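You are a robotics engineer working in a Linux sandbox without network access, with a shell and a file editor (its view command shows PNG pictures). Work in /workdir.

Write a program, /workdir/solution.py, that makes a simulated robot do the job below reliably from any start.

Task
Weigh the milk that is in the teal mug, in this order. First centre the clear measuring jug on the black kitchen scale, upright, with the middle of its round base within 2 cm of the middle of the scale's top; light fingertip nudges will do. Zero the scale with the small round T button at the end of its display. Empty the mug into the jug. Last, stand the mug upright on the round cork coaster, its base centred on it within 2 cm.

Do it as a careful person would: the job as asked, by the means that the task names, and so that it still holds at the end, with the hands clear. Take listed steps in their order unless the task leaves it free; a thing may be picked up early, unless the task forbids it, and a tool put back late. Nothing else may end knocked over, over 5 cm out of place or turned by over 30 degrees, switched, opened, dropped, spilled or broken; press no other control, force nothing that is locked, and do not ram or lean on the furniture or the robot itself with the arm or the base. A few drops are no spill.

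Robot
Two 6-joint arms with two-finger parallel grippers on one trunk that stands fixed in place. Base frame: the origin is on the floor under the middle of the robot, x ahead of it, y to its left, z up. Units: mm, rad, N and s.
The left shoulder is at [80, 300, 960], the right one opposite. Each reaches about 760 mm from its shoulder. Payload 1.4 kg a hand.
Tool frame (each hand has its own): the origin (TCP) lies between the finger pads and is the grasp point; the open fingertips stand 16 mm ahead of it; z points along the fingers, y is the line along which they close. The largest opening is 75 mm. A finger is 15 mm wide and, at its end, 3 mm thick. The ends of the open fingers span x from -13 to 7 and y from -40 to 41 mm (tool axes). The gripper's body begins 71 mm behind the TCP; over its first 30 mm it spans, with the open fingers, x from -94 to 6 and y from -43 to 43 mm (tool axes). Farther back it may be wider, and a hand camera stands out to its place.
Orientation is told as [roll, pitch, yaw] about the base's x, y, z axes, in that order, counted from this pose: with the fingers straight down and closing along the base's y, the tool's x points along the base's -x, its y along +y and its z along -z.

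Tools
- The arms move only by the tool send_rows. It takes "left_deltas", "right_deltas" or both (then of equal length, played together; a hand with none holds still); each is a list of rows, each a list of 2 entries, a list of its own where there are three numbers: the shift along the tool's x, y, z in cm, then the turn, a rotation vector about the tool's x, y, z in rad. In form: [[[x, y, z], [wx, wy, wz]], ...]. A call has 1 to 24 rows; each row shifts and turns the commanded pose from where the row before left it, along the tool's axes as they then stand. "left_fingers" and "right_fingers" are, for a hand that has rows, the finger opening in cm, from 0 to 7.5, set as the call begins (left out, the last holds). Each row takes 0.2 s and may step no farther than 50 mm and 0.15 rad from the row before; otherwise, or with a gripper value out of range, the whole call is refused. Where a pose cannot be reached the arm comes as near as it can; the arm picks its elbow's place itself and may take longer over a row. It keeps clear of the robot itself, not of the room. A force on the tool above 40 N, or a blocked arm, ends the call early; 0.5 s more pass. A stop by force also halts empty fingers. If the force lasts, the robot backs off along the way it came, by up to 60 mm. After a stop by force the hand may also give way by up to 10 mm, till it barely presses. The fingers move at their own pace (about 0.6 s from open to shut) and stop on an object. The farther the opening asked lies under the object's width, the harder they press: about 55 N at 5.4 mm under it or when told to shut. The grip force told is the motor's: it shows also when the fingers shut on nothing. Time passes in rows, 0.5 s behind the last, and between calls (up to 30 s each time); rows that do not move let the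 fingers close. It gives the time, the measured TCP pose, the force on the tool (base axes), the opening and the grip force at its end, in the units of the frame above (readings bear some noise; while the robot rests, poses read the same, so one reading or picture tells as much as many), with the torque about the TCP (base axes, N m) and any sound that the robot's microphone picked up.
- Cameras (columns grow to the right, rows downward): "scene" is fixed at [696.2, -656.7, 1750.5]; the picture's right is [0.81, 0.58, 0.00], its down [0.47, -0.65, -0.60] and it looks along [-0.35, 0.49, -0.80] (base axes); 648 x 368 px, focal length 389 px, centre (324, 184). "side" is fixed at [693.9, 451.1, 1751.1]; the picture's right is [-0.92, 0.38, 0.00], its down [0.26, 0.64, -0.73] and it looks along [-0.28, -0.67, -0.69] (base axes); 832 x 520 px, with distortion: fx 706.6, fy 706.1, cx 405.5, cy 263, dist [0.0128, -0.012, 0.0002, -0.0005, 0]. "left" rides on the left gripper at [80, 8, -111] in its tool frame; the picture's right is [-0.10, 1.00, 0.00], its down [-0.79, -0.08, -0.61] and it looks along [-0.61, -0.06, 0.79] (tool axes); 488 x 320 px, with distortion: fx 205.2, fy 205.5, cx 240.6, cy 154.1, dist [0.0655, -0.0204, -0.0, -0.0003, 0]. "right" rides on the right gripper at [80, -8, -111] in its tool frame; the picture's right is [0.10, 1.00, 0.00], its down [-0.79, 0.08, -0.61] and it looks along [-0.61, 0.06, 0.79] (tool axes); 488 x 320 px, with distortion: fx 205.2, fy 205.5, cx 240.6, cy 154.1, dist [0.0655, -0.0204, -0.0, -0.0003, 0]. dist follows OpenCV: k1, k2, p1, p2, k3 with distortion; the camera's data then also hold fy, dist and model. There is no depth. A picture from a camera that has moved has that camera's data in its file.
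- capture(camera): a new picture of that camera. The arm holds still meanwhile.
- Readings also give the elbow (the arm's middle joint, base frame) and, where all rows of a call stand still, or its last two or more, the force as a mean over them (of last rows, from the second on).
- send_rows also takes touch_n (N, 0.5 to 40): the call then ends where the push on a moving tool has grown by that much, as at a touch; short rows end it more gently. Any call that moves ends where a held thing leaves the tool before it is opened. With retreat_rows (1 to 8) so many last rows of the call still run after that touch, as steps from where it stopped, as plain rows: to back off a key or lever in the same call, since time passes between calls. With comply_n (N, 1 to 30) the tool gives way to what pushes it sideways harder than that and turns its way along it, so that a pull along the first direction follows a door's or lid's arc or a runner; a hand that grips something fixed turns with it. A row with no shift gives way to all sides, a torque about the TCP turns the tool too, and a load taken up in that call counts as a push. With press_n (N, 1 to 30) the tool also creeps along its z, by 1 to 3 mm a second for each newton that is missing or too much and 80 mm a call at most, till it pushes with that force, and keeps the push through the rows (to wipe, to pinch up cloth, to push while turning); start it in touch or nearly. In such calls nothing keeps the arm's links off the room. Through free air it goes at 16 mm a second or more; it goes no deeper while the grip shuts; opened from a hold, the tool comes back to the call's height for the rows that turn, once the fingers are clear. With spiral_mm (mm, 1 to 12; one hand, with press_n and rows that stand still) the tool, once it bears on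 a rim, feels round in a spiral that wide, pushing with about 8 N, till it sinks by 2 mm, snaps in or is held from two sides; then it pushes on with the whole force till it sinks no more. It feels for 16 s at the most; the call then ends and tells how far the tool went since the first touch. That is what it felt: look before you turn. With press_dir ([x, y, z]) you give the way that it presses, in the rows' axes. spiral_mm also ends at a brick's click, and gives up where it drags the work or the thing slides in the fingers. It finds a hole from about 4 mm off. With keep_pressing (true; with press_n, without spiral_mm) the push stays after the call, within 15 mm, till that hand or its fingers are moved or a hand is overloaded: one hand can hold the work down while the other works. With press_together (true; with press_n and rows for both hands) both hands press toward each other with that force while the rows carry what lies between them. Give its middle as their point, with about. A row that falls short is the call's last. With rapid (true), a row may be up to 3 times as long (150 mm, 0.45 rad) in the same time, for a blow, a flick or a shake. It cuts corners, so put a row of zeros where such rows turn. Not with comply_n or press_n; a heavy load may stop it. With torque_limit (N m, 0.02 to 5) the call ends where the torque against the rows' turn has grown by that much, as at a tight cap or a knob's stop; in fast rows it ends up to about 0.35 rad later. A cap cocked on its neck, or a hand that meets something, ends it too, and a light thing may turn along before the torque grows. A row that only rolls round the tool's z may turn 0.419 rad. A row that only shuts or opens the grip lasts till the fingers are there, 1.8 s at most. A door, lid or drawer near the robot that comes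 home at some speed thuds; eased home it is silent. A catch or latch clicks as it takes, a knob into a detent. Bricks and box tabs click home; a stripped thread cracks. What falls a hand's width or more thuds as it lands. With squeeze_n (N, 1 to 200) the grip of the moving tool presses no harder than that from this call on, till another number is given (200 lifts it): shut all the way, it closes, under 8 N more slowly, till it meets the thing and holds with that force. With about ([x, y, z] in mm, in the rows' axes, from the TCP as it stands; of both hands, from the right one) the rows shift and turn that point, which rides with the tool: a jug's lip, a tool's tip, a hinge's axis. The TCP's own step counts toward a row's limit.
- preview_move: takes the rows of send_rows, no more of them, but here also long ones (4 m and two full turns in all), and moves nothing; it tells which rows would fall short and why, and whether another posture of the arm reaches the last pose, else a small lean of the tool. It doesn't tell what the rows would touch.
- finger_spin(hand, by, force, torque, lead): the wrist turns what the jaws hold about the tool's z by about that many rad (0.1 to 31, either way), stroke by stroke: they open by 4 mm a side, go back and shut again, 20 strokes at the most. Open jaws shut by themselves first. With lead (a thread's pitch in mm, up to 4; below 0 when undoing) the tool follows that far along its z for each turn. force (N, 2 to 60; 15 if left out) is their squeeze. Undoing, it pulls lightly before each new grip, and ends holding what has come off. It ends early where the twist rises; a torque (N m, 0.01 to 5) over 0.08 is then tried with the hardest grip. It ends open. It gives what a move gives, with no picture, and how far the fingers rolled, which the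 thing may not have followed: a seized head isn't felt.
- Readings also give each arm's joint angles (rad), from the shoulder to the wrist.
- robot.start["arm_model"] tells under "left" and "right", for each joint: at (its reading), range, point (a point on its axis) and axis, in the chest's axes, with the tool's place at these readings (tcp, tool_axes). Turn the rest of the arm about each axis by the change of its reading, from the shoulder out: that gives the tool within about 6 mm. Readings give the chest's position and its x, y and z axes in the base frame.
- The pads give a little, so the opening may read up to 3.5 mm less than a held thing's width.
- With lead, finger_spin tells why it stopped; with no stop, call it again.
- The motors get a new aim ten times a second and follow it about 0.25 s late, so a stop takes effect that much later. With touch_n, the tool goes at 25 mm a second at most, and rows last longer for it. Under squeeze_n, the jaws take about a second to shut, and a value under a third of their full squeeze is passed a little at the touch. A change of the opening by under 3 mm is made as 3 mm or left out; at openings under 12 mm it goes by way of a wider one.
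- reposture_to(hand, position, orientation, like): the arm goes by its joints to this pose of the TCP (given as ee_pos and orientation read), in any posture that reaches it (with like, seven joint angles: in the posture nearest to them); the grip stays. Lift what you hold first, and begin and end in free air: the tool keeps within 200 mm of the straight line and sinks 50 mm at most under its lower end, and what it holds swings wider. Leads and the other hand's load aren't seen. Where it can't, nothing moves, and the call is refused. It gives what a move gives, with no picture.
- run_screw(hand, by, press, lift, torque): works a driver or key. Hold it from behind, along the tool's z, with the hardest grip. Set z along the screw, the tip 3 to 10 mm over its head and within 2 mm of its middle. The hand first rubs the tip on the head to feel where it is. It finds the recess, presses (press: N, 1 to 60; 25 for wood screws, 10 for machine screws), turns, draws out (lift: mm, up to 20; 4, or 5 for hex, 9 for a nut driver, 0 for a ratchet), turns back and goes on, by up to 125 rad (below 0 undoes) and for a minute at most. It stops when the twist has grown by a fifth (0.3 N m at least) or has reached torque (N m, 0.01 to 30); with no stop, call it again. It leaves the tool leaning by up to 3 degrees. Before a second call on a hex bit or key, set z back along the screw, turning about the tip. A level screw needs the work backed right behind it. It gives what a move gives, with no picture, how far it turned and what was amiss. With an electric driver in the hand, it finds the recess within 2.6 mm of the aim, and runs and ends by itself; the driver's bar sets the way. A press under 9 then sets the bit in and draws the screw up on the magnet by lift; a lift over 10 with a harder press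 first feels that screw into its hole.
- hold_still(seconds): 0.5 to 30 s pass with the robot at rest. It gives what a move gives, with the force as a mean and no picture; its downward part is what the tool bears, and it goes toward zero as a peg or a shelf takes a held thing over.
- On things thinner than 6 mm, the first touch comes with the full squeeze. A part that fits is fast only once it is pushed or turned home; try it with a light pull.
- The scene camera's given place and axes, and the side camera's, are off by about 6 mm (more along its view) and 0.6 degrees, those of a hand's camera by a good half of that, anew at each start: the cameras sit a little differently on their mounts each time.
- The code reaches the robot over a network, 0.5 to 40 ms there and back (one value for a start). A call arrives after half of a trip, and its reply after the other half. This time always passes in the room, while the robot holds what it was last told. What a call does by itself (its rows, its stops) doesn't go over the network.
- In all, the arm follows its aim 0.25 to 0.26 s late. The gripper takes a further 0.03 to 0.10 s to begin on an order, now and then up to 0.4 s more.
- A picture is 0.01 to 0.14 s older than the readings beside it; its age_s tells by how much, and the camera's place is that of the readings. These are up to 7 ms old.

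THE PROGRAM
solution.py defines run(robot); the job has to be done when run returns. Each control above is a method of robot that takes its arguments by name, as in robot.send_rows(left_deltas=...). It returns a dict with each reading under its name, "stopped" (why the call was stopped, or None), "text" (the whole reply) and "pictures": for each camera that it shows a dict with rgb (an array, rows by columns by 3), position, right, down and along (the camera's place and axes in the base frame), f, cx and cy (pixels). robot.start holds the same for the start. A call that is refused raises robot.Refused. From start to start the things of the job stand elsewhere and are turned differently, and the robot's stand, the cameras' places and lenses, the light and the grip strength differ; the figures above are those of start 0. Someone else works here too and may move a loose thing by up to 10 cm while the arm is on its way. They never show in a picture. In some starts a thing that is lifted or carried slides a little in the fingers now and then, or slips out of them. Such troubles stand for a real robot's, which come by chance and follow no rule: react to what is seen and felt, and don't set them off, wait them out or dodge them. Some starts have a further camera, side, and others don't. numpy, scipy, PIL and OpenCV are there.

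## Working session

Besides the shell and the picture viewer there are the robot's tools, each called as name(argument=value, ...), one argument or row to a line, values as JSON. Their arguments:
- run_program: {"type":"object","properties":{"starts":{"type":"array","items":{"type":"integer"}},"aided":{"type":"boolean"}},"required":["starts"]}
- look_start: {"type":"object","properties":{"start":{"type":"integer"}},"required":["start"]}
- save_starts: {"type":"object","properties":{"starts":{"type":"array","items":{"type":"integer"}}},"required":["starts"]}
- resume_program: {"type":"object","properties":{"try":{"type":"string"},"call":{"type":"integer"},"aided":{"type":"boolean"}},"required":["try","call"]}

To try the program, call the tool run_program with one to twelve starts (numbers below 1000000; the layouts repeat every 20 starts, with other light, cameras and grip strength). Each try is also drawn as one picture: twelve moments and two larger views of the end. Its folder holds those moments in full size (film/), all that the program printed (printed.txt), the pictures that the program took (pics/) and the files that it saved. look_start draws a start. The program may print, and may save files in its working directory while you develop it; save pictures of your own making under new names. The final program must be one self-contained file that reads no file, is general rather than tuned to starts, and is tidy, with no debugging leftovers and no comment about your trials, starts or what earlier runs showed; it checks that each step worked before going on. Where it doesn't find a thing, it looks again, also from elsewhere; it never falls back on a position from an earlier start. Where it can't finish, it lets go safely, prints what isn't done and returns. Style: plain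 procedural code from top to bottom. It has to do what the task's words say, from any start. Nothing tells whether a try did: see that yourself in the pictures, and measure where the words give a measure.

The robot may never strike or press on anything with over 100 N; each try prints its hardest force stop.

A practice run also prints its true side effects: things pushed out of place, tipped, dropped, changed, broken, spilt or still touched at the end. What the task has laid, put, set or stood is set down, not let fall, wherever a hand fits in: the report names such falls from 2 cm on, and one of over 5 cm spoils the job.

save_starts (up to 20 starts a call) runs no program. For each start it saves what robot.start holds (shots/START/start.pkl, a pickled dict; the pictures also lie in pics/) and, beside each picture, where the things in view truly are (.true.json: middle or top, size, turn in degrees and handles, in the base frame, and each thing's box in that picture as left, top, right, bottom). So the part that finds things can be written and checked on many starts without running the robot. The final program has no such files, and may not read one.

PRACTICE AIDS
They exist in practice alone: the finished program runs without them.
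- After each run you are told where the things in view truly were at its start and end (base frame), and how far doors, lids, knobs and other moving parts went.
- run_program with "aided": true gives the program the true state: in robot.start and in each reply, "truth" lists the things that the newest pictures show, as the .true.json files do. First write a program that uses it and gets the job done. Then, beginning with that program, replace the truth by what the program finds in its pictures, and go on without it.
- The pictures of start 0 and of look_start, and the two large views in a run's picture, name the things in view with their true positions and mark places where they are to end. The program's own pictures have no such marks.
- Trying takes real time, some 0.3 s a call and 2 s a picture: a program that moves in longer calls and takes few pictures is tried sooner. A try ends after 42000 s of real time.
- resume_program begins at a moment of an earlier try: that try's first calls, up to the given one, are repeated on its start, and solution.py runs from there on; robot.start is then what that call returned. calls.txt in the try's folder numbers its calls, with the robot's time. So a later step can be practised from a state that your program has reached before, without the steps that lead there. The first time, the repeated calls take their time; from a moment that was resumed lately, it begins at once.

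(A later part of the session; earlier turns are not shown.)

```bash
cd /workdir/dev; cat parts/a_geo.py parts/b_cam.py
```

```text
import cv2
import numpy as np
from scipy.spatial.transform import Rotation

# Sizes in mm. Each thing's own frame has its origin on the surface that it stands on.
COUNTER = 920.0
SCALE_HALF, SCALE_TOP, SCALE_CORNER, SCALE_SLAB = (110.0, 85.0), 18.0, 17.0, 5.0
DISPLAY, DISPLAY_HALF = (-88.0, 0.0), (12.5, 30.5)
BUTTON, BUTTON_R = np.array([-86.0, -55.0, 21.0]), 8.5
JUG_BASE_R, JUG_RIM_R, JUG_H = 47.5, 58.2, 145.0
JUG_HANDLE = np.array([[61, 133], [78, 133], [91, 127], [95.5, 113], [95, 50], [93.5, 32]], float)
MUG_R, MUG_H = 39.0, 95.0
MUG_HANDLE = np.array([[41, 80], [55, 80], [65, 76], [70.5, 65], [70.5, 43], [67, 32], [59, 26], [41, 20.5]], float)
COASTER_R, COASTER_H = 48.0, 7.0
# Upright cylinders that the hands keep clear of: the thing, its part, the part's bearing from the
# handle and its distance from the middle, then the radius and the height.
POSTS = [("jug", None, 0, 0, 63, JUG_H), ("jug", "jug handle", 0, 87, 14, 138), ("jug", "spout", 180, 58, 14, JUG_H),
         ("mug", None, 0, 0, 42, MUG_H), ("mug", "mug handle", 0, 63, 14, 85), ("left hand", None, 0, 0, 95, 400)]
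TIP = np.array([4.0, 0.0, 16.0])  # the fingertips in the tool frame
FINGER = [[-59, 4, -39], [-11.6, -1, 1.2], [3.4, 0, 15], [5.4, 2.7, 14.3], [7.4, 6.4, -15.8], [7.4, 14, -34], [7.4, 22, -54]]
WRIST = 200.0  # from the wrist to the TCP
FINGERS_DOWN = np.diag([-1.0, 1.0, -1.0])
HANDS = {"left": 1, "right": -1}
GRASP_PITCH = 30
# Pouring: the mug's tilt, and how far its lip is then before the jug's middle and above its rim.
POUR = [(30, 36, 100), (45, 12, 72), (60, 0, 54), (75, -5, 36), (90, -5, 24), (112, -5, 22)]
UP = np.array([0.0, 0.0, 1.0])

# Weights of red, green and blue that tell one surface from another.
LIGHT, WARM, WOOD, TEAL, HAZE = np.array([[1, 1, 1], [4.5, 0, -1.5], [6, 0, -6.6], [-3, 3, 0], [-0.75, 0, 3]]) / 3

state = {}


class Failed(Exception):
    """A step that cannot be done."""


class Stopped(Failed):
    """A move that the robot ended early."""


# ---------------------------------------------------------------- geometry

def rotation(vector):
    return Rotation.from_rotvec(np.asarray(vector, float)).as_matrix()


def rotation_vector(matrix):
    return Rotation.from_matrix(matrix).as_rotvec()


def about_z(degrees):
    return rotation(UP * np.radians(degrees))


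def level(degrees):
    """The level unit vector(s) at this azimuth."""
    a = np.radians(degrees)
    return np.stack([np.cos(a), np.sin(a), 0 * a], -1)


def azimuth(vector):
    return np.degrees(np.arctan2(vector[..., 1], vector[..., 0]))


def wrap(degrees):
    return (degrees + 180) % 360 - 180


def aim(az, pitch, roll=0):
    """Tool axes for fingers that point along az, pitch degrees below level."""
    return about_z(az) @ rotation([0, np.radians(pitch - 90), 0]) @ FINGERS_DOWN @ about_z(roll)


def segments(corners, step, closed=False):
    """Cuts a polyline into short pieces, as an array of pairs of ends."""
    corners = np.asarray(corners, float)
    if closed:
        corners = np.vstack([corners, corners[:1]])
    pieces = []
    for a, b in zip(corners, corners[1:]):
        points = np.linspace(a, b, max(1, round(np.linalg.norm(b - a) / step)) + 1)
        pieces.append(np.stack([points[:-1], points[1:]], 1))
    return np.vstack(pieces)


def arc(centre, radius, count, first=0, last=360):
    points = np.asarray(centre, float) + radius * level(np.linspace(first, last, count + 1))
    return np.stack([points[:-1], points[1:]], 1)


# ---------------------------------------------------------------- pictures

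def project(view, points):
    local = (points - view["position"]) @ view["axes"].T
    depth = np.maximum(local[..., 2], 1.0)
    x, y = local[..., 0] / depth, local[..., 1] / depth
    k1, k2, p1, p2, k3 = view["dist"]
    r = np.minimum(x * x + y * y, 3.0)
    gain = 1 + r * (k1 + r * (k2 + r * k3))
    u = x * gain + 2 * p1 * x * y + p2 * (r + 2 * x * x)
    v = y * gain + 2 * p2 * x * y + p1 * (r + 2 * y * y)
    return np.stack([u, v], -1) * view["focal"] + view["centre"]


def sample(image, pixels):
    """The image's values at these pixels; zero outside it."""
    flat = np.clip(pixels, -9, 9999).astype(np.float32).reshape(-1, 2)
    rows = np.pad(flat, ((0, -len(flat) % 1024), (0, 0))).reshape(-1, 1024, 2)
    values = cv2.remap(image, rows, None, cv2.INTER_LINEAR).reshape((-1,) + image.shape[2:])
    return values[:len(flat)].reshape(pixels.shape[:-1] + image.shape[2:])


def make_view(picture):
    """A picture with its lens model and the colour measures that the finders use."""
    rgb = cv2.GaussianBlur(np.asarray(picture["rgb"], np.float32), (0, 0), 0.7)
    rgb *= 130 / np.percentile(rgb, 65)
    red, green, blue = rgb.transpose(2, 0, 1)
    wood = (red - blue) / (red + blue + 20)
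    return {
        "position": np.array(picture["position"], float),
        "axes": np.array([picture["right"], picture["down"], picture["along"]], float),
        "focal": np.array([picture["f"], picture.get("fy", picture["f"])], float),
        "centre": np.array([picture["cx"], picture["cy"]], float),
        "dist": np.array(picture.get("dist", np.zeros(5)), float),
        "colour": rgb,
        "light": rgb.mean(2),
        "wood": wood,
        "woodiness": np.percentile(wood, 80),
        "teal": np.clip((np.minimum(green, 1.5 * blue) - red) / (green + red + 16) / 0.08 - 0.6, 0, 1),
        "free": np.ones(red.shape, np.float32),
    }


def colour_step(view, spots, reach):
    """The change of colour across these pixels, and whether the hand leaves both sides in sight."""
    clear = np.minimum(sample(view["free"], spots + reach), sample(view["free"], spots - reach)) > 0.9
    return sample(view["colour"], spots + reach) - sample(view["colour"], spots - reach), clear


def step_size(step, tint):
    """How much of a colour step goes the way of the tint; with no tint, any change counts."""
    return np.sqrt((step ** 2).mean(-1)) if tint is None else np.maximum((step * tint).sum(-1), 0)


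def piece_frames(view, pieces):
    """Each piece's middle in the picture, its extent, and the unit normal toward its right side."""
    ends = project(view, pieces)
    along = ends[..., 1, :] - ends[..., 0, :]
    return ends.mean(-2), along, along[..., ::-1] * [-1, 1] / (np.linalg.norm(along, axis=-1, keepdims=True) + 1e-6)


def edge_votes(view, pieces, tint, contrast, half=1.5):
    """From 0 to 1, how well each piece lies on an edge with more of the tint on its right."""
    middle, _, normal = piece_frames(view, pieces)
    step, clear = colour_step(view, middle, half * normal)
    size = step_size(step, tint)
    return clear * size / (size + contrast)


def lattice(*ranges):
    return np.stack(np.meshgrid(*ranges, indexing="ij"), -1).reshape(-1, len(ranges))


def fit_edges(view, outline, guess, prior, spread, tint, contrast, reaches):
    """Refines the parameters of outline(parameters) until it lies on the picture's edges.

    Returns them, and for each piece whether it found an edge.
    """
    x, spread = np.array(guess, float), np.array(spread, float)
    tint = None if tint is None else np.reshape(tint, (-1, 1, 3))
    for reach in reaches:
        offsets = np.arange(-2 * reach, 2 * reach + 0.1, 0.5)
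        middle, along, normal = piece_frames(view, outline(x))
        spots = middle[:, None] + offsets[:, None] * normal[:, None]
        step, clear = colour_step(view, spots + np.multiply.outer([-0.33, 0, 0.33], along[:, None]), normal[:, None])
        size = step_size(step.mean(0), tint) * clear[1]
        peaks = (size >= np.roll(size, 1, 1)) & (size >= np.roll(size, -1, 1))
        strength = peaks * size ** 2 / (size ** 2 + contrast ** 2)
        nudged = [project(view, outline(x + 0.01 * d)).mean(1) for d in np.diag(spread)]
        slope = np.stack([((m - middle) * normal).sum(1) / 0.01 for m in nudged], 1)
        move = np.zeros(len(x))
        for width in np.geomspace(reach, max(0.8, reach / 4), 8):
            weight = strength * np.exp(-0.5 * ((offsets - (slope @ move)[:, None]) / width) ** 2)
            total = weight.sum(1)
            trust = total / (total + 0.25) / max(1.0, width)
            target = weight @ offsets / (total + 1e-9)
            move = np.linalg.solve((slope.T * trust) @ slope + np.eye(len(x)),
                                   slope.T @ (trust * target) + (prior - x) / spread)
        x = x + move * spread
    return x, total > 0.3


def finger_outline(gap):
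    """Both fingers' silhouettes in the tool frame, as the hand's camera sees them."""
    pieces = []
    for side in (1, -1):
        edge = np.array(FINGER) + [0, gap / 2, 0]
        pieces.append(segments((edge * [1, side, 1])[::side], 3.5))
    return np.vstack(pieces)


def gripper_mask(view, gap):
    """Zero for the pixels that the hand itself covers; the view is in the tool frame."""
    free = np.ones_like(view["free"])
    solids = [[[x, y, z] for x in (-94, 12) for y in (-62, 62) for z in (-100, -69)]]
    for side in (1, -1):
        finger = np.array(FINGER[2:] + [[-94, 0, -71], [7, 23, -68], [7, 0, -68]]) + [0, gap / 2, 0]
        solids.append(finger * [1, side, 1])
    for solid in solids:
        edges = np.vstack([np.linspace(a, b, 6) for a in np.array(solid, float) for b in np.array(solid, float)])
        hull = cv2.convexHull(np.clip(project(view, edges), -2000, 2000).astype(np.int32))
        cv2.fillConvexPoly(free, hull, 0)
    return cv2.erode(free, np.ones((5, 5)))


def reframe(view, origin, axes):
    """The same view, told in the frame that has this origin and these axes."""
    return dict(view, position=(view["position"] - origin) @ axes, axes=view["axes"] @ axes)


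def mount_error(view, gap):
    """Where the camera truly sits, from where it sees the fingers; the view is in the tool frame."""
    fingers = finger_outline(gap)
    shifts = lattice(*[np.arange(-10, 10.1, 1.25)] * 3)
    votes = edge_votes(view, fingers - shifts[:, None, None], -WARM, 40, 2).mean(1)
    guess = shifts[np.argmax(votes - 0.0003 * (shifts ** 2).sum(1))]
    shift, found = fit_edges(view, lambda x: fingers - x, guess, np.zeros(3), [4, 4, 4], -WARM, 25, (3, 2))
    return shift, found.mean()
```

```bash
cd /workdir/dev; cat parts/c_mug.py parts/c_find.py; cat devlog.py; cat per.py; cat ds.py | head -40; cat t59.py
```

```text
def mug_outline(camera):
    """The edges of the mug's teal wall as seen from this point of the mug's frame."""
    facing, radius = azimuth(camera), MUG_R - 0.8
    half = np.degrees(np.arccos(min(0.9, radius / np.hypot(*camera[:2]))))
    left, right = radius * level(facing - half), radius * level(facing + half)
    steep = np.clip(camera[2] / np.linalg.norm(camera - MUG_R * level(facing)), 0, 1)
    foot = arc(UP * 5 * (1 - np.sqrt(1 - steep ** 2)), radius - 5 * (1 - steep), 14, facing - 0.8 * half, facing + 0.8 * half)
    rim = arc(UP * MUG_H, radius - (1.5 if camera[2] > MUG_H else 1), 14, facing + 0.8 * half, facing - 0.8 * half)
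    return np.vstack([segments([left + UP * 90, left + UP * 12], 5), foot,
                      segments([right + UP * 12, right + UP * 90], 5), rim])


def mug_votes(view, spots):
    """For a mug at each of these spots: the share of teal on its wall, and just outside it."""
    toward = view["position"] - spots
    facing = azimuth(toward)[:, None]
    half = np.degrees(np.arccos(np.minimum(0.9, MUG_R / np.hypot(toward[:, :1], toward[:, 1:2]))))
    wall = [[a, MUG_R, z] for a in (-0.7, -0.35, 0, 0.35, 0.7) for z in (10, 35, 60, 88)]
    around = [[a, MUG_R + 6, z] for a in (-1, 1) for z in (12, 40, 60, 85)]
    around += [[a, r, z] for a in (-0.6, -0.2, 0.2, 0.6) for r, z in ((MUG_R, -7), (MUG_R - 8, MUG_H + 6))]
    teal = (view["teal"] - 0.4) * view["free"]
    shares = []
    for part in (np.array(wall), np.array(around)):
        points = spots[:, None] + part[:, 1:2] * level(facing + half * part[:, 0]) + part[:, 2:] * UP
        shares.append(sample(teal, project(view, points)).mean(1) + 0.4)
    return shares


def find_mug(view, near=None, reach=150):
    """The mug's pose, without its turn: a teal wall with no teal round it."""
    spots = lattice(*search_area(near, reach, 7), COUNTER + view["slack"][1] * np.arange(-6.0, 7, 2))
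    for step in (3, 0):
        inside, outside = mug_votes(view, spots)
        best = spots[np.argmax(inside - outside - 0.001 * np.abs(spots[:, 2] - COUNTER))]
        spots = best + step * lattice(*[np.arange(-4.0, 5)] * 3) * [1, 1, min(1, view["slack"][1])]
    return fit_mug(view, [best[0], best[1], 0, best[2] - COUNTER, 0, 0])


def fit_mug(view, pose, shift=40):
    for tint, reach in ((-TEAL, 5), (None, 4), (None, 2)):
        pose, found = fit_pose(view, mug_outline(seen_from(view, pose)["position"]), pose, tint, 15, [reach], shift)
    inside, outside = mug_votes(seen_from(view, pose), np.zeros((1, 3)))
    return pose, found.mean(), (inside - outside)[0]


def handle_votes(view):
    """For each turn of the mug, 0 to 359 degrees, how much teal lies where its handle would stick out."""
    line = segments(MUG_HANDLE, 4).mean(1)
    points = line[:, :1] * level(np.arange(360.0))[:, None] + line[:, 1:] * UP
    wall = np.vstack([arc(UP * z, MUG_R + 4, 24)[:, 0] for z in (0, MUG_H + 2)])
    beside = view["free"].copy()
    cv2.fillConvexPoly(beside, cv2.convexHull(np.clip(project(view, wall), -2000, 2000).astype(np.int32)), 0)
    width = view["focal"][0] * 3 / np.linalg.norm(view["position"])
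    teal = cv2.GaussianBlur(view["teal"], (0, 0), max(0.5, width)) - 0.25
    return sample(teal * beside, project(view, points)).mean(1)


def clean_edges(view, pieces, half):
    """From 0 to 1, how well the pieces lie on a single edge that runs their way, unlike the wood's stripes."""
    middle, _, normal = piece_frames(view, pieces)
    step, clear = colour_step(view, middle, half * normal)
    along = colour_step(view, middle, half * normal[..., ::-1] * [1, -1])[0]
    within = colour_step(view, middle - (2 * half + 0.5) * normal, half * normal)[0]
    edge = clear * np.maximum(step_size(step, None) - 0.7 * (step_size(along, None) + step_size(within, None)), 0)
    return (edge / (edge + 3 * half)).mean(-1)


def without_mug(view):
    return dict(view, free=view["free"] * cv2.erode((view["teal"] < 0.3).astype(np.float32), np.ones((5, 5))))


def coaster_votes(view, poses, half):
    """For a coaster with each of these poses: a clean edge round its top, which is plain and warm-coloured."""
    disc = np.vstack([arc(UP * COASTER_H, radius, count)[:, 0] for radius, count in ((11, 4), (24, 9), (36, 15))])
    plain = sample(view["plain"], project(view, placed(view, poses, disc))).mean(1)
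    return clean_edges(view, placed(view, poses, arc(UP * COASTER_H, COASTER_R - 1, 28)), half) + plain - 0.5


def coaster_under(view):
    """Where the coaster's middle lies under a standing mug, for a view in the mug's frame, and its votes."""
    facing, view = azimuth(view["position"]), without_mug(view)
    pieces = np.vstack([arc((0, 0, 0), COASTER_R - 1, 22, facing - 110, facing + 110),
                        arc(-UP * (COASTER_H - 1), COASTER_R, 14, facing - 70, facing + 70)])
    spots = lattice(*search_area((0, 0), 45, 1.5), [-1.0])
    votes = clean_edges(view, spots[:, None, None] + pieces, 1.2)
    return spots[np.argmax(votes)], votes.max()


def find_coaster(view, near, reach, taken):
    """The coaster's pose and its votes. Places that other things take up are left out."""
    slopes = [cv2.Sobel(view["colour"], -1, *order, scale=0.3) for order in ((1, 0), (0, 1))]
    slope = np.sqrt((np.array(slopes) ** 2).sum(0).mean(-1))
    view = without_mug(view)
    view["plain"] = view["free"] * (view["wood"] > 0.45 * view["woodiness"]) * (0.5 - slope / (slope + 12))
    spots = lattice(*search_area(near, reach, 4))
    for place, size in taken:
        spots = spots[np.linalg.norm(spots - place[:2], axis=1) > size]
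    across = level(azimuth(view["axes"][2]) + 90)[:2]
    errors = [(0, 0)] if view["slack"][0] < 2 else lattice([-10, 0, 10], [-5, -2.5, 0, 2.5, 5])
    rough = []
    for height, tilt in errors:
        poses = np.c_[spots, np.tile([0, height, *tilt * across], (len(spots), 1))]
        rough += peaks_of(poses, coaster_votes(view, poses, 2 if len(errors) > 1 else 1.3), 4, 25)
    fits = [climb(view, lambda tries: coaster_votes(view, tries, 1.3), guess, 6, 0.01, 0.6)
            for guess in peaks_of(np.array(rough), coaster_votes(view, np.array(rough), 2), 4, 25)]
    state["rival"] = max([fit[1] for fit in fits if np.linalg.norm((fit[0] - max(fits, key=lambda fit: fit[1])[0])[:2]) > 40] + [0])  #DEV
    return max(fits, key=lambda fit: fit[1])

# ---------------------------------------------------------------- finding things
# A pose is [x, y, yaw, height error, tilt about x, tilt about y]. The last three stand for the
# error in the camera's own pose, which turns about view["pivot"].

def placed(view, pose, points):
    """Points of a thing with this pose, or with each of many poses, where the view's camera data put them."""
    pose = np.asarray(pose, float)
    tilt = rotation(np.radians(pose[..., [4, 5, 5]]) * [1, 1, 0]).swapaxes(-1, -2)
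    turn = rotation(np.radians(pose[..., 2:3]) * UP).swapaxes(-1, -2)
    origin = pose[..., None, [0, 1, 3]] + UP * COUNTER - view["pivot"]
    moved = (np.reshape(points, (-1, 3)) @ turn + origin) @ tilt + view["pivot"]
    return moved.reshape(pose.shape[:-1] + np.shape(points))


def frame_of(view, pose):
    """The origin and axes of a thing with this pose."""
    return placed(view, pose, np.zeros(3)), rotation(np.radians([pose[4], pose[5], 0])) @ about_z(pose[2])


def seen_from(view, pose):
    return reframe(view, *frame_of(view, pose))


def fit_pose(view, pieces, guess, tint, contrast, reaches, shift=40, turn=0.01):
    """Refines a pose until these pieces of the thing's outline lie on edges."""
    height, tilt = view["slack"]
    return fit_edges(view, lambda pose: placed(view, pose, pieces), guess, np.r_[guess[:3], 0, 0, 0],
                     [shift, shift, turn, height, tilt, tilt], tint, contrast, reaches)


def climb(view, score, guess, shift, turn, start=1.0):
    """The pose near this guess that scores best, by drawing ever closer samples round the best ones."""
    spread = np.array([shift, shift, turn, view["slack"][0], view["slack"][1], view["slack"][1]])
    draw, centre, scatter = np.random.default_rng(0), np.zeros(6), np.diag([1, 1, 1, start, start ** 2, start ** 2])
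    for _ in range(10):
        tries = draw.multivariate_normal(centre, scatter, 400)
        merit = score(guess + tries * spread) - 0.005 * ((tries + guess / spread)[:, 3:] ** 2).sum(1)
        best = tries[np.argsort(-merit)[:40]]
        centre, scatter = best.mean(0), 1.4 * np.cov(best.T)
    return guess + centre * spread, merit.max()


def search_area(near, reach, step):
    """Grid lines over the counter: round a place, or over all that the arms can reach."""
    if near is None:
        return np.arange(320.0, 830, step), np.arange(-680.0, 420, step)
    return [c + np.arange(-reach, reach + 1.0, step) for c in near[:2]]


def peaks_of(places, votes, count, apart):
    """The best places that lie well apart from one another."""
    votes, best = votes.copy(), []
    for _ in range(count):
        best.append(places[np.argmax(votes)])
        votes[np.linalg.norm((places - best[-1])[:, :3], axis=1) < apart] = -9
    return best


def box_outline(centre, half, corner, step):
    """A rounded rectangle on the scale's top, anticlockwise."""
    middles = np.array([(1, 1), (-1, 1), (-1, -1), (1, -1)]) * (np.array(half) - corner) + centre
    corners = [np.r_[middle, SCALE_TOP] + corner * level(90 * i + a) for i, middle in enumerate(middles)
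               for a in ((0, 30, 60, 90) if corner else (0,))]
    return segments(corners, step, closed=True)


def scale_outline(camera):
    """The edges of the scale and of its display as seen from this point, and the tint outside each."""
    plate, display = box_outline((0, 0), SCALE_HALF, SCALE_CORNER, 9), box_outline(DISPLAY, DISPLAY_HALF, 0, 4.5)
    outward = np.cross(plate[:, 1] - plate[:, 0], UP)
    plate[((camera - plate[:, 0]) * outward).sum(1) > 0, :, 2] -= SCALE_SLAB
    return np.vstack([plate, display]), np.array([WOOD] * len(plate) + [-LIGHT] * len(display))


def scale_votes(view, poses, detail=2):
    """For a scale with each of these poses: dark and grey within it, wood round it, a bright display, sharp edges."""
    def mean_on(image, centre, half, corner, margins, step):
        points = np.vstack([box_outline(centre, np.add(half, m), corner, step).mean(1) for m in margins])
        return sample(image * view["free"], project(view, placed(view, poses, points))).mean(1)

    def edges_on(pieces, tint, half):
        return edge_votes(view, placed(view, poses, pieces), tint, 30, half).mean(1)

    bright = np.clip(np.log((view["light"] + 20) / 125), -0.6, 0.6)
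    wood = np.clip(view["wood"] / view["woodiness"] / 0.25 - 2, -1, 1) / 2
    counter = wood + 0.4 * np.minimum(bright, 0)
    votes = (mean_on(counter, (0, 0), SCALE_HALF, SCALE_CORNER, (7, 16), 40)
             - mean_on(counter, (0, 0), SCALE_HALF, SCALE_CORNER, (-5, -14, -45), 40))
    if detail:
        votes += 0.7 * (mean_on(bright - np.maximum(wood, 0), DISPLAY, DISPLAY_HALF, 0, (-2, -5), 12)
                        - mean_on(bright, DISPLAY, DISPLAY_HALF, 0, (3, 7), 12))
        votes += edges_on(box_outline((0, 0), SCALE_HALF, SCALE_CORNER, 25), None, 2.5)
    if detail > 1:
        display = np.vstack([segments(side, np.linalg.norm(side[1] - side[0]) / 4) for side in box_outline(DISPLAY, DISPLAY_HALF, 0, 99)])
        votes = 0.4 * votes + 0.8 * edges_on(display, -LIGHT, 1.5) \
            + 0.4 * edges_on(arc(BUTTON - UP, BUTTON_R, 8), None, 1.5)
    return votes


def find_scale(view, near=None):
    """The scale's pose, a grey plate on wood with a bright display at one end, and how well it fits."""
    tilts = np.unique(np.round(view["slack"][1] * np.array([-1.0, 0, 1])))
    poses = lattice(*search_area(near, 120, 15), np.arange(-90.0, 90, 15), [0.0], [0.0], tilts)
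    rough = [climb(view, lambda tries: scale_votes(view, tries, 1), guess + [0, 0, flip, 0, 0, 0], 12, 8)
             for guess in peaks_of(poses, scale_votes(view, poses, 0), 4, 40) for flip in (0, 180)]
    best = [pose for pose, _ in sorted(rough, key=lambda c: -c[1])[:2]]
    best += [climb(view, lambda tries: scale_votes(view, tries), pose, 7, 2, 0.4)[0] for pose in best]
    return max((fit_scale(view, pose) for pose in best), key=lambda fit: fit[1])


def fit_scale(view, guess):
    pieces, tints = scale_outline(seen_from(view, guess)["position"])
    pose, found = fit_pose(view, pieces, guess, tints, 12, (3, 2), turn=10)
    support = (found[tints[:, 0] > 0].mean() + found[tints[:, 0] < 0].mean()) / 2
    return pose, (support + scale_votes(view, pose[None])[0] / 1.6) / 2


def digits_shown(view):
    """How many digits the display shows, by the width of its writing; 0 if it cannot be read."""
    spots = lattice(DISPLAY[0] + np.arange(-6, 7), np.arange(-27, 28), [SCALE_TOP])
    light = sample(view["light"], project(view, spots)).reshape(13, -1)
    ink = np.flatnonzero((light < 0.8 * cv2.morphologyEx(light, cv2.MORPH_CLOSE, np.ones((1, 11)))).any(0))
    return max(0, round((np.ptp(ink) - 19) / 9)) if len(ink) else 0
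# exec'd into the development build only
import pickle as _pk, os as _os
np.set_printoptions(precision=1,suppress=True,linewidth=200)
_dev={'truth':{},'shots':[],'tag':'','n':0}
def log(*a):
    with open('log.txt','a') as f: print(*[round(float(x),2) if isinstance(x,(float,np.floating)) else x for x in a],file=f)
def tag(t):
    _dev['tag']=t; log('##',t,'call',_dev['n'])
    strip=lambda x:{k:strip(v) for k,v in x.items() if k not in('view','robot','pictures')} if isinstance(x,dict) else x
    _pk.dump(strip(state),open('state%d.pkl'%_dev['n'],'wb'))
def dev_restore(robot,run,n):
    state.update(_pk.load(open('/workdir/runs/%s/state%d.pkl'%(run,n),'rb'))); state['robot']=robot; _dev['n']=n; dev_begin(robot)
def dev_reply(control,arguments,reply):
    _dev['n']+=1
    for t in reply.get('truth') or []: _dev['truth'][t['name']]=t
    if control=='capture':
        cam=arguments['camera']; p=dict(reply['pictures'][cam])
        p.update(tag=_dev['tag'],cam=cam,read={k:v for k,v in state['reading'].items() if k.startswith(('left_','right_','clock'))},truth=dict(_dev['truth']),mount=dict(state['mount']))
        _dev['shots'].append(p); _pk.dump(_dev['shots'],open('shots.pkl','wb')); log('   shot',len(_dev['shots'])-1,cam)
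    x=[(k,reply[k]) for k in reply if 'out of reach' in k or 'sound' in k or 'hear' in k]
    if reply.get('stopped') or x: log('   !!',reply.get('stopped'),x)
def dev_move(h,way):
    p,R=tool(h); r=state['reading']
    log('  %3d %5.1f %s'%(_dev['n'],r['clock'],h[0]),p,'e',p-way[-1][0],np.degrees(rotation_vector(R@way[-1][1].T)),'F',r[h+'_contact_force'],'g',r[h+'_finger_gap'],r[h+'_grip_force'])
def true(n):
    t=_dev['truth'].get(n)
    if t is None: return None
    c=np.array(t['centre'],float); c[2]=t['foot_top_z'][0]
    c-={'mug':19.5,'measuring jug':15}.get(n,0)*level(t['yaw'])
    return c,t['yaw'],t['tilt']
def dev_begin(robot):
    for t in robot.start.get('truth') or []: _dev['truth'][t['name']]=t
def dev_seen(name,origin,pose,score):
    t=true({'scale':'kitchen scale'}.get(name,name))
    log('   see',name,pose,score,'-true',t and origin-t[0])
def dev_jug():
    a,b=true('measuring jug'),true('kitchen scale')
    return a and b and ((a[0]-b[0])[:2],a[1],a[2])
def dev_lip(lip):
    o,A=held_mug(); L=o+A@(MUG_R*level(180+lip)+MUG_H*UP); t=_dev['truth'].get('mug'); j=true('measuring jug')
    if t and j:
        e=t['centre']-(o+A@[19.5,0,47.5]); log('      true lip',L+e-j[0]-JUG_H*UP,'tilt',t['tilt'],'true-believed',e,'jug true-believed',j[0]-state['things']['jug']['origin'])
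import glob
for _f in sorted(glob.glob('/workdir/dev/parts/[a-f]_*.py')): exec(compile(open(_f).read(),_f,'exec'))
import pickle
from vis import save, start, rpy2R
np.set_printoptions(precision=1,suppress=True,linewidth=190)
def shots(run): return pickle.load(open(f'/workdir/runs/{run}/shots.pkl','rb'))
def draw(im,view,pieces,col=(0,255,0),k=1,ok=None):
    e=project(view,pieces)
    for i,(a,b) in enumerate(e):
        m=((a+b)/2+.5)*k-.5
        if abs(m).max()<5000: cv2.circle(im,tuple(int(v*8) for v in m),8,col if ok is None or ok[i] else (255,0,255),-1,cv2.LINE_AA,3)
def big(p,k=2,g=0.75): return cv2.resize((255*(p['rgb']/255.)**g).astype(np.uint8),None,fx=k,fy=k,interpolation=cv2.INTER_CUBIC)
def toolpose(p):
    h=p['cam']; return np.array(p['read'][h+'_ee_pos'],float),rpy2R(p['read'][h+'_orientation']),p['read'][h+'_finger_gap']
_cal={}
def hv(p,key=None):
    "calibrated view of a recorded picture"
    v=make_view(p)
    if p.get('cam') in('left','right'):
        P,R,g=toolpose(p); t=reframe(v,P,R); k=(key,p['cam'])
        if k not in _cal or key is None: _cal[k]=mount_error(t,g)[0]
        t['position']=t['position']+_cal[k]; t['free']=gripper_mask(t,g)
        v.update(position=v['position']+R@_cal[k],free=t['free'],pivot=P,slack=(7,3.5))
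    else: v.update(pivot=v['position'],slack=(1,0.02))
    return v
def rv(p):
    "view of a shot recorded by devlog"
    v=make_view(p)
    if p['cam'] not in HANDS: return dict(v,pivot=v['position'],slack=(1,.02))
    P,R,g=toolpose(p); t=reframe(v,P,R); sh=p['mount'][p['cam']][0]
    if p['mount'][p['cam']][1]==0 and g>70: sh=mount_error(t,g)[0]
    return dict(v,position=v['position']+R@sh,free=gripper_mask(dict(t,position=t['position']+sh),g),pivot=P,slack=SLACK)
SLACK=(7,3.5)
def tcp_err(p,v,x):
    c=p['truth']['kitchen scale']['centre']; P=toolpose(p)[0]; O,A=frame_of(v,x); return ((P-O)@A+[c[0],c[1],920]-P).round()
def log(*a): pass
def tag(*a): pass
def dev_seen(*a): pass
"cache of observer views in the scale frame, with the true jug offset"
from per import *
import os,sys
def tr(p,n):
    t=p['truth'].get(n)
    if t is None: return None
    c=np.array(t['centre'],float); c[2]=t['foot_top_z'][0]
    return c-{'mug':19.5,'measuring jug':15}.get(n,0)*level(t['yaw']),t['yaw']
def observer(runs):
    out=[]
    for r in runs:
        f=f'/tmp/obs_{r}.pkl'
        if not os.path.exists(f):
            L=[];last=None
            for i,p in enumerate(shots(r)):
                if p['cam']!='left': continue
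                sc=tr(p,'kitchen scale')[0]; j,yaw=tr(p,'measuring jug'); key=(tuple((j-sc)[:2].round()),p['tag'],tuple(np.round(np.array(p['read']['right_ee_pos'])/60)))
                if key==last: continue
                last=key; v=rv(p); x,q=find_scale(v,sc); w=seen_from(v,x)
                L.append((r,i,p['tag'],{k:w[k] for k in w if k not in('teal',)},(j-sc)[:2],yaw))
            pickle.dump(L,open(f,'wb'))
        out+=pickle.load(open(f,'rb'))
    return out
if __name__=='__main__': print(len(observer(sys.argv[1:])))
from per import *
import pickle,time
S=pickle.load(open('/workdir/runs/015_start50/state10.pkl','rb')); state.update(S)
jug=dict(origin=np.array([688+6,-45+2.7,938-7.5]),tilt=rotation(np.radians([.7,1.6,0])))
for side in (1,-1):
  for az in (75,65,55,45,35,20,5,-10):
    print(side,az,[ '%.2f/%.2f'%tuple(joint_room('right',[shifted(rim_pinch(jug, JUG_RIM_R, JUG_H, az, side, p, -4 * side),h*UP)]) for h in (50,0)) for p in (27,23,19,15,11,7)])
def log(*a): print(*a)
for run,i,st in (('016_start42',0,'015_start42/state65'),('016_start42',1,'015_start42/state65'),('012_start12',28,'012_start12/state80'),('015_start42',22,'015_start42/state65')):
    state.update(pickle.load(open(f'/workdir/runs/{st}.pkl','rb'))); p=shots(run)[i]; state['reading'].update(p['read'],right_finger_gap=10)
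    import per; per.look=lambda c: rv(p); per.log=log; t=time.time()
    try: check_hold()
    except Stopped as e: print(e)
    print(time.time()-t)
```

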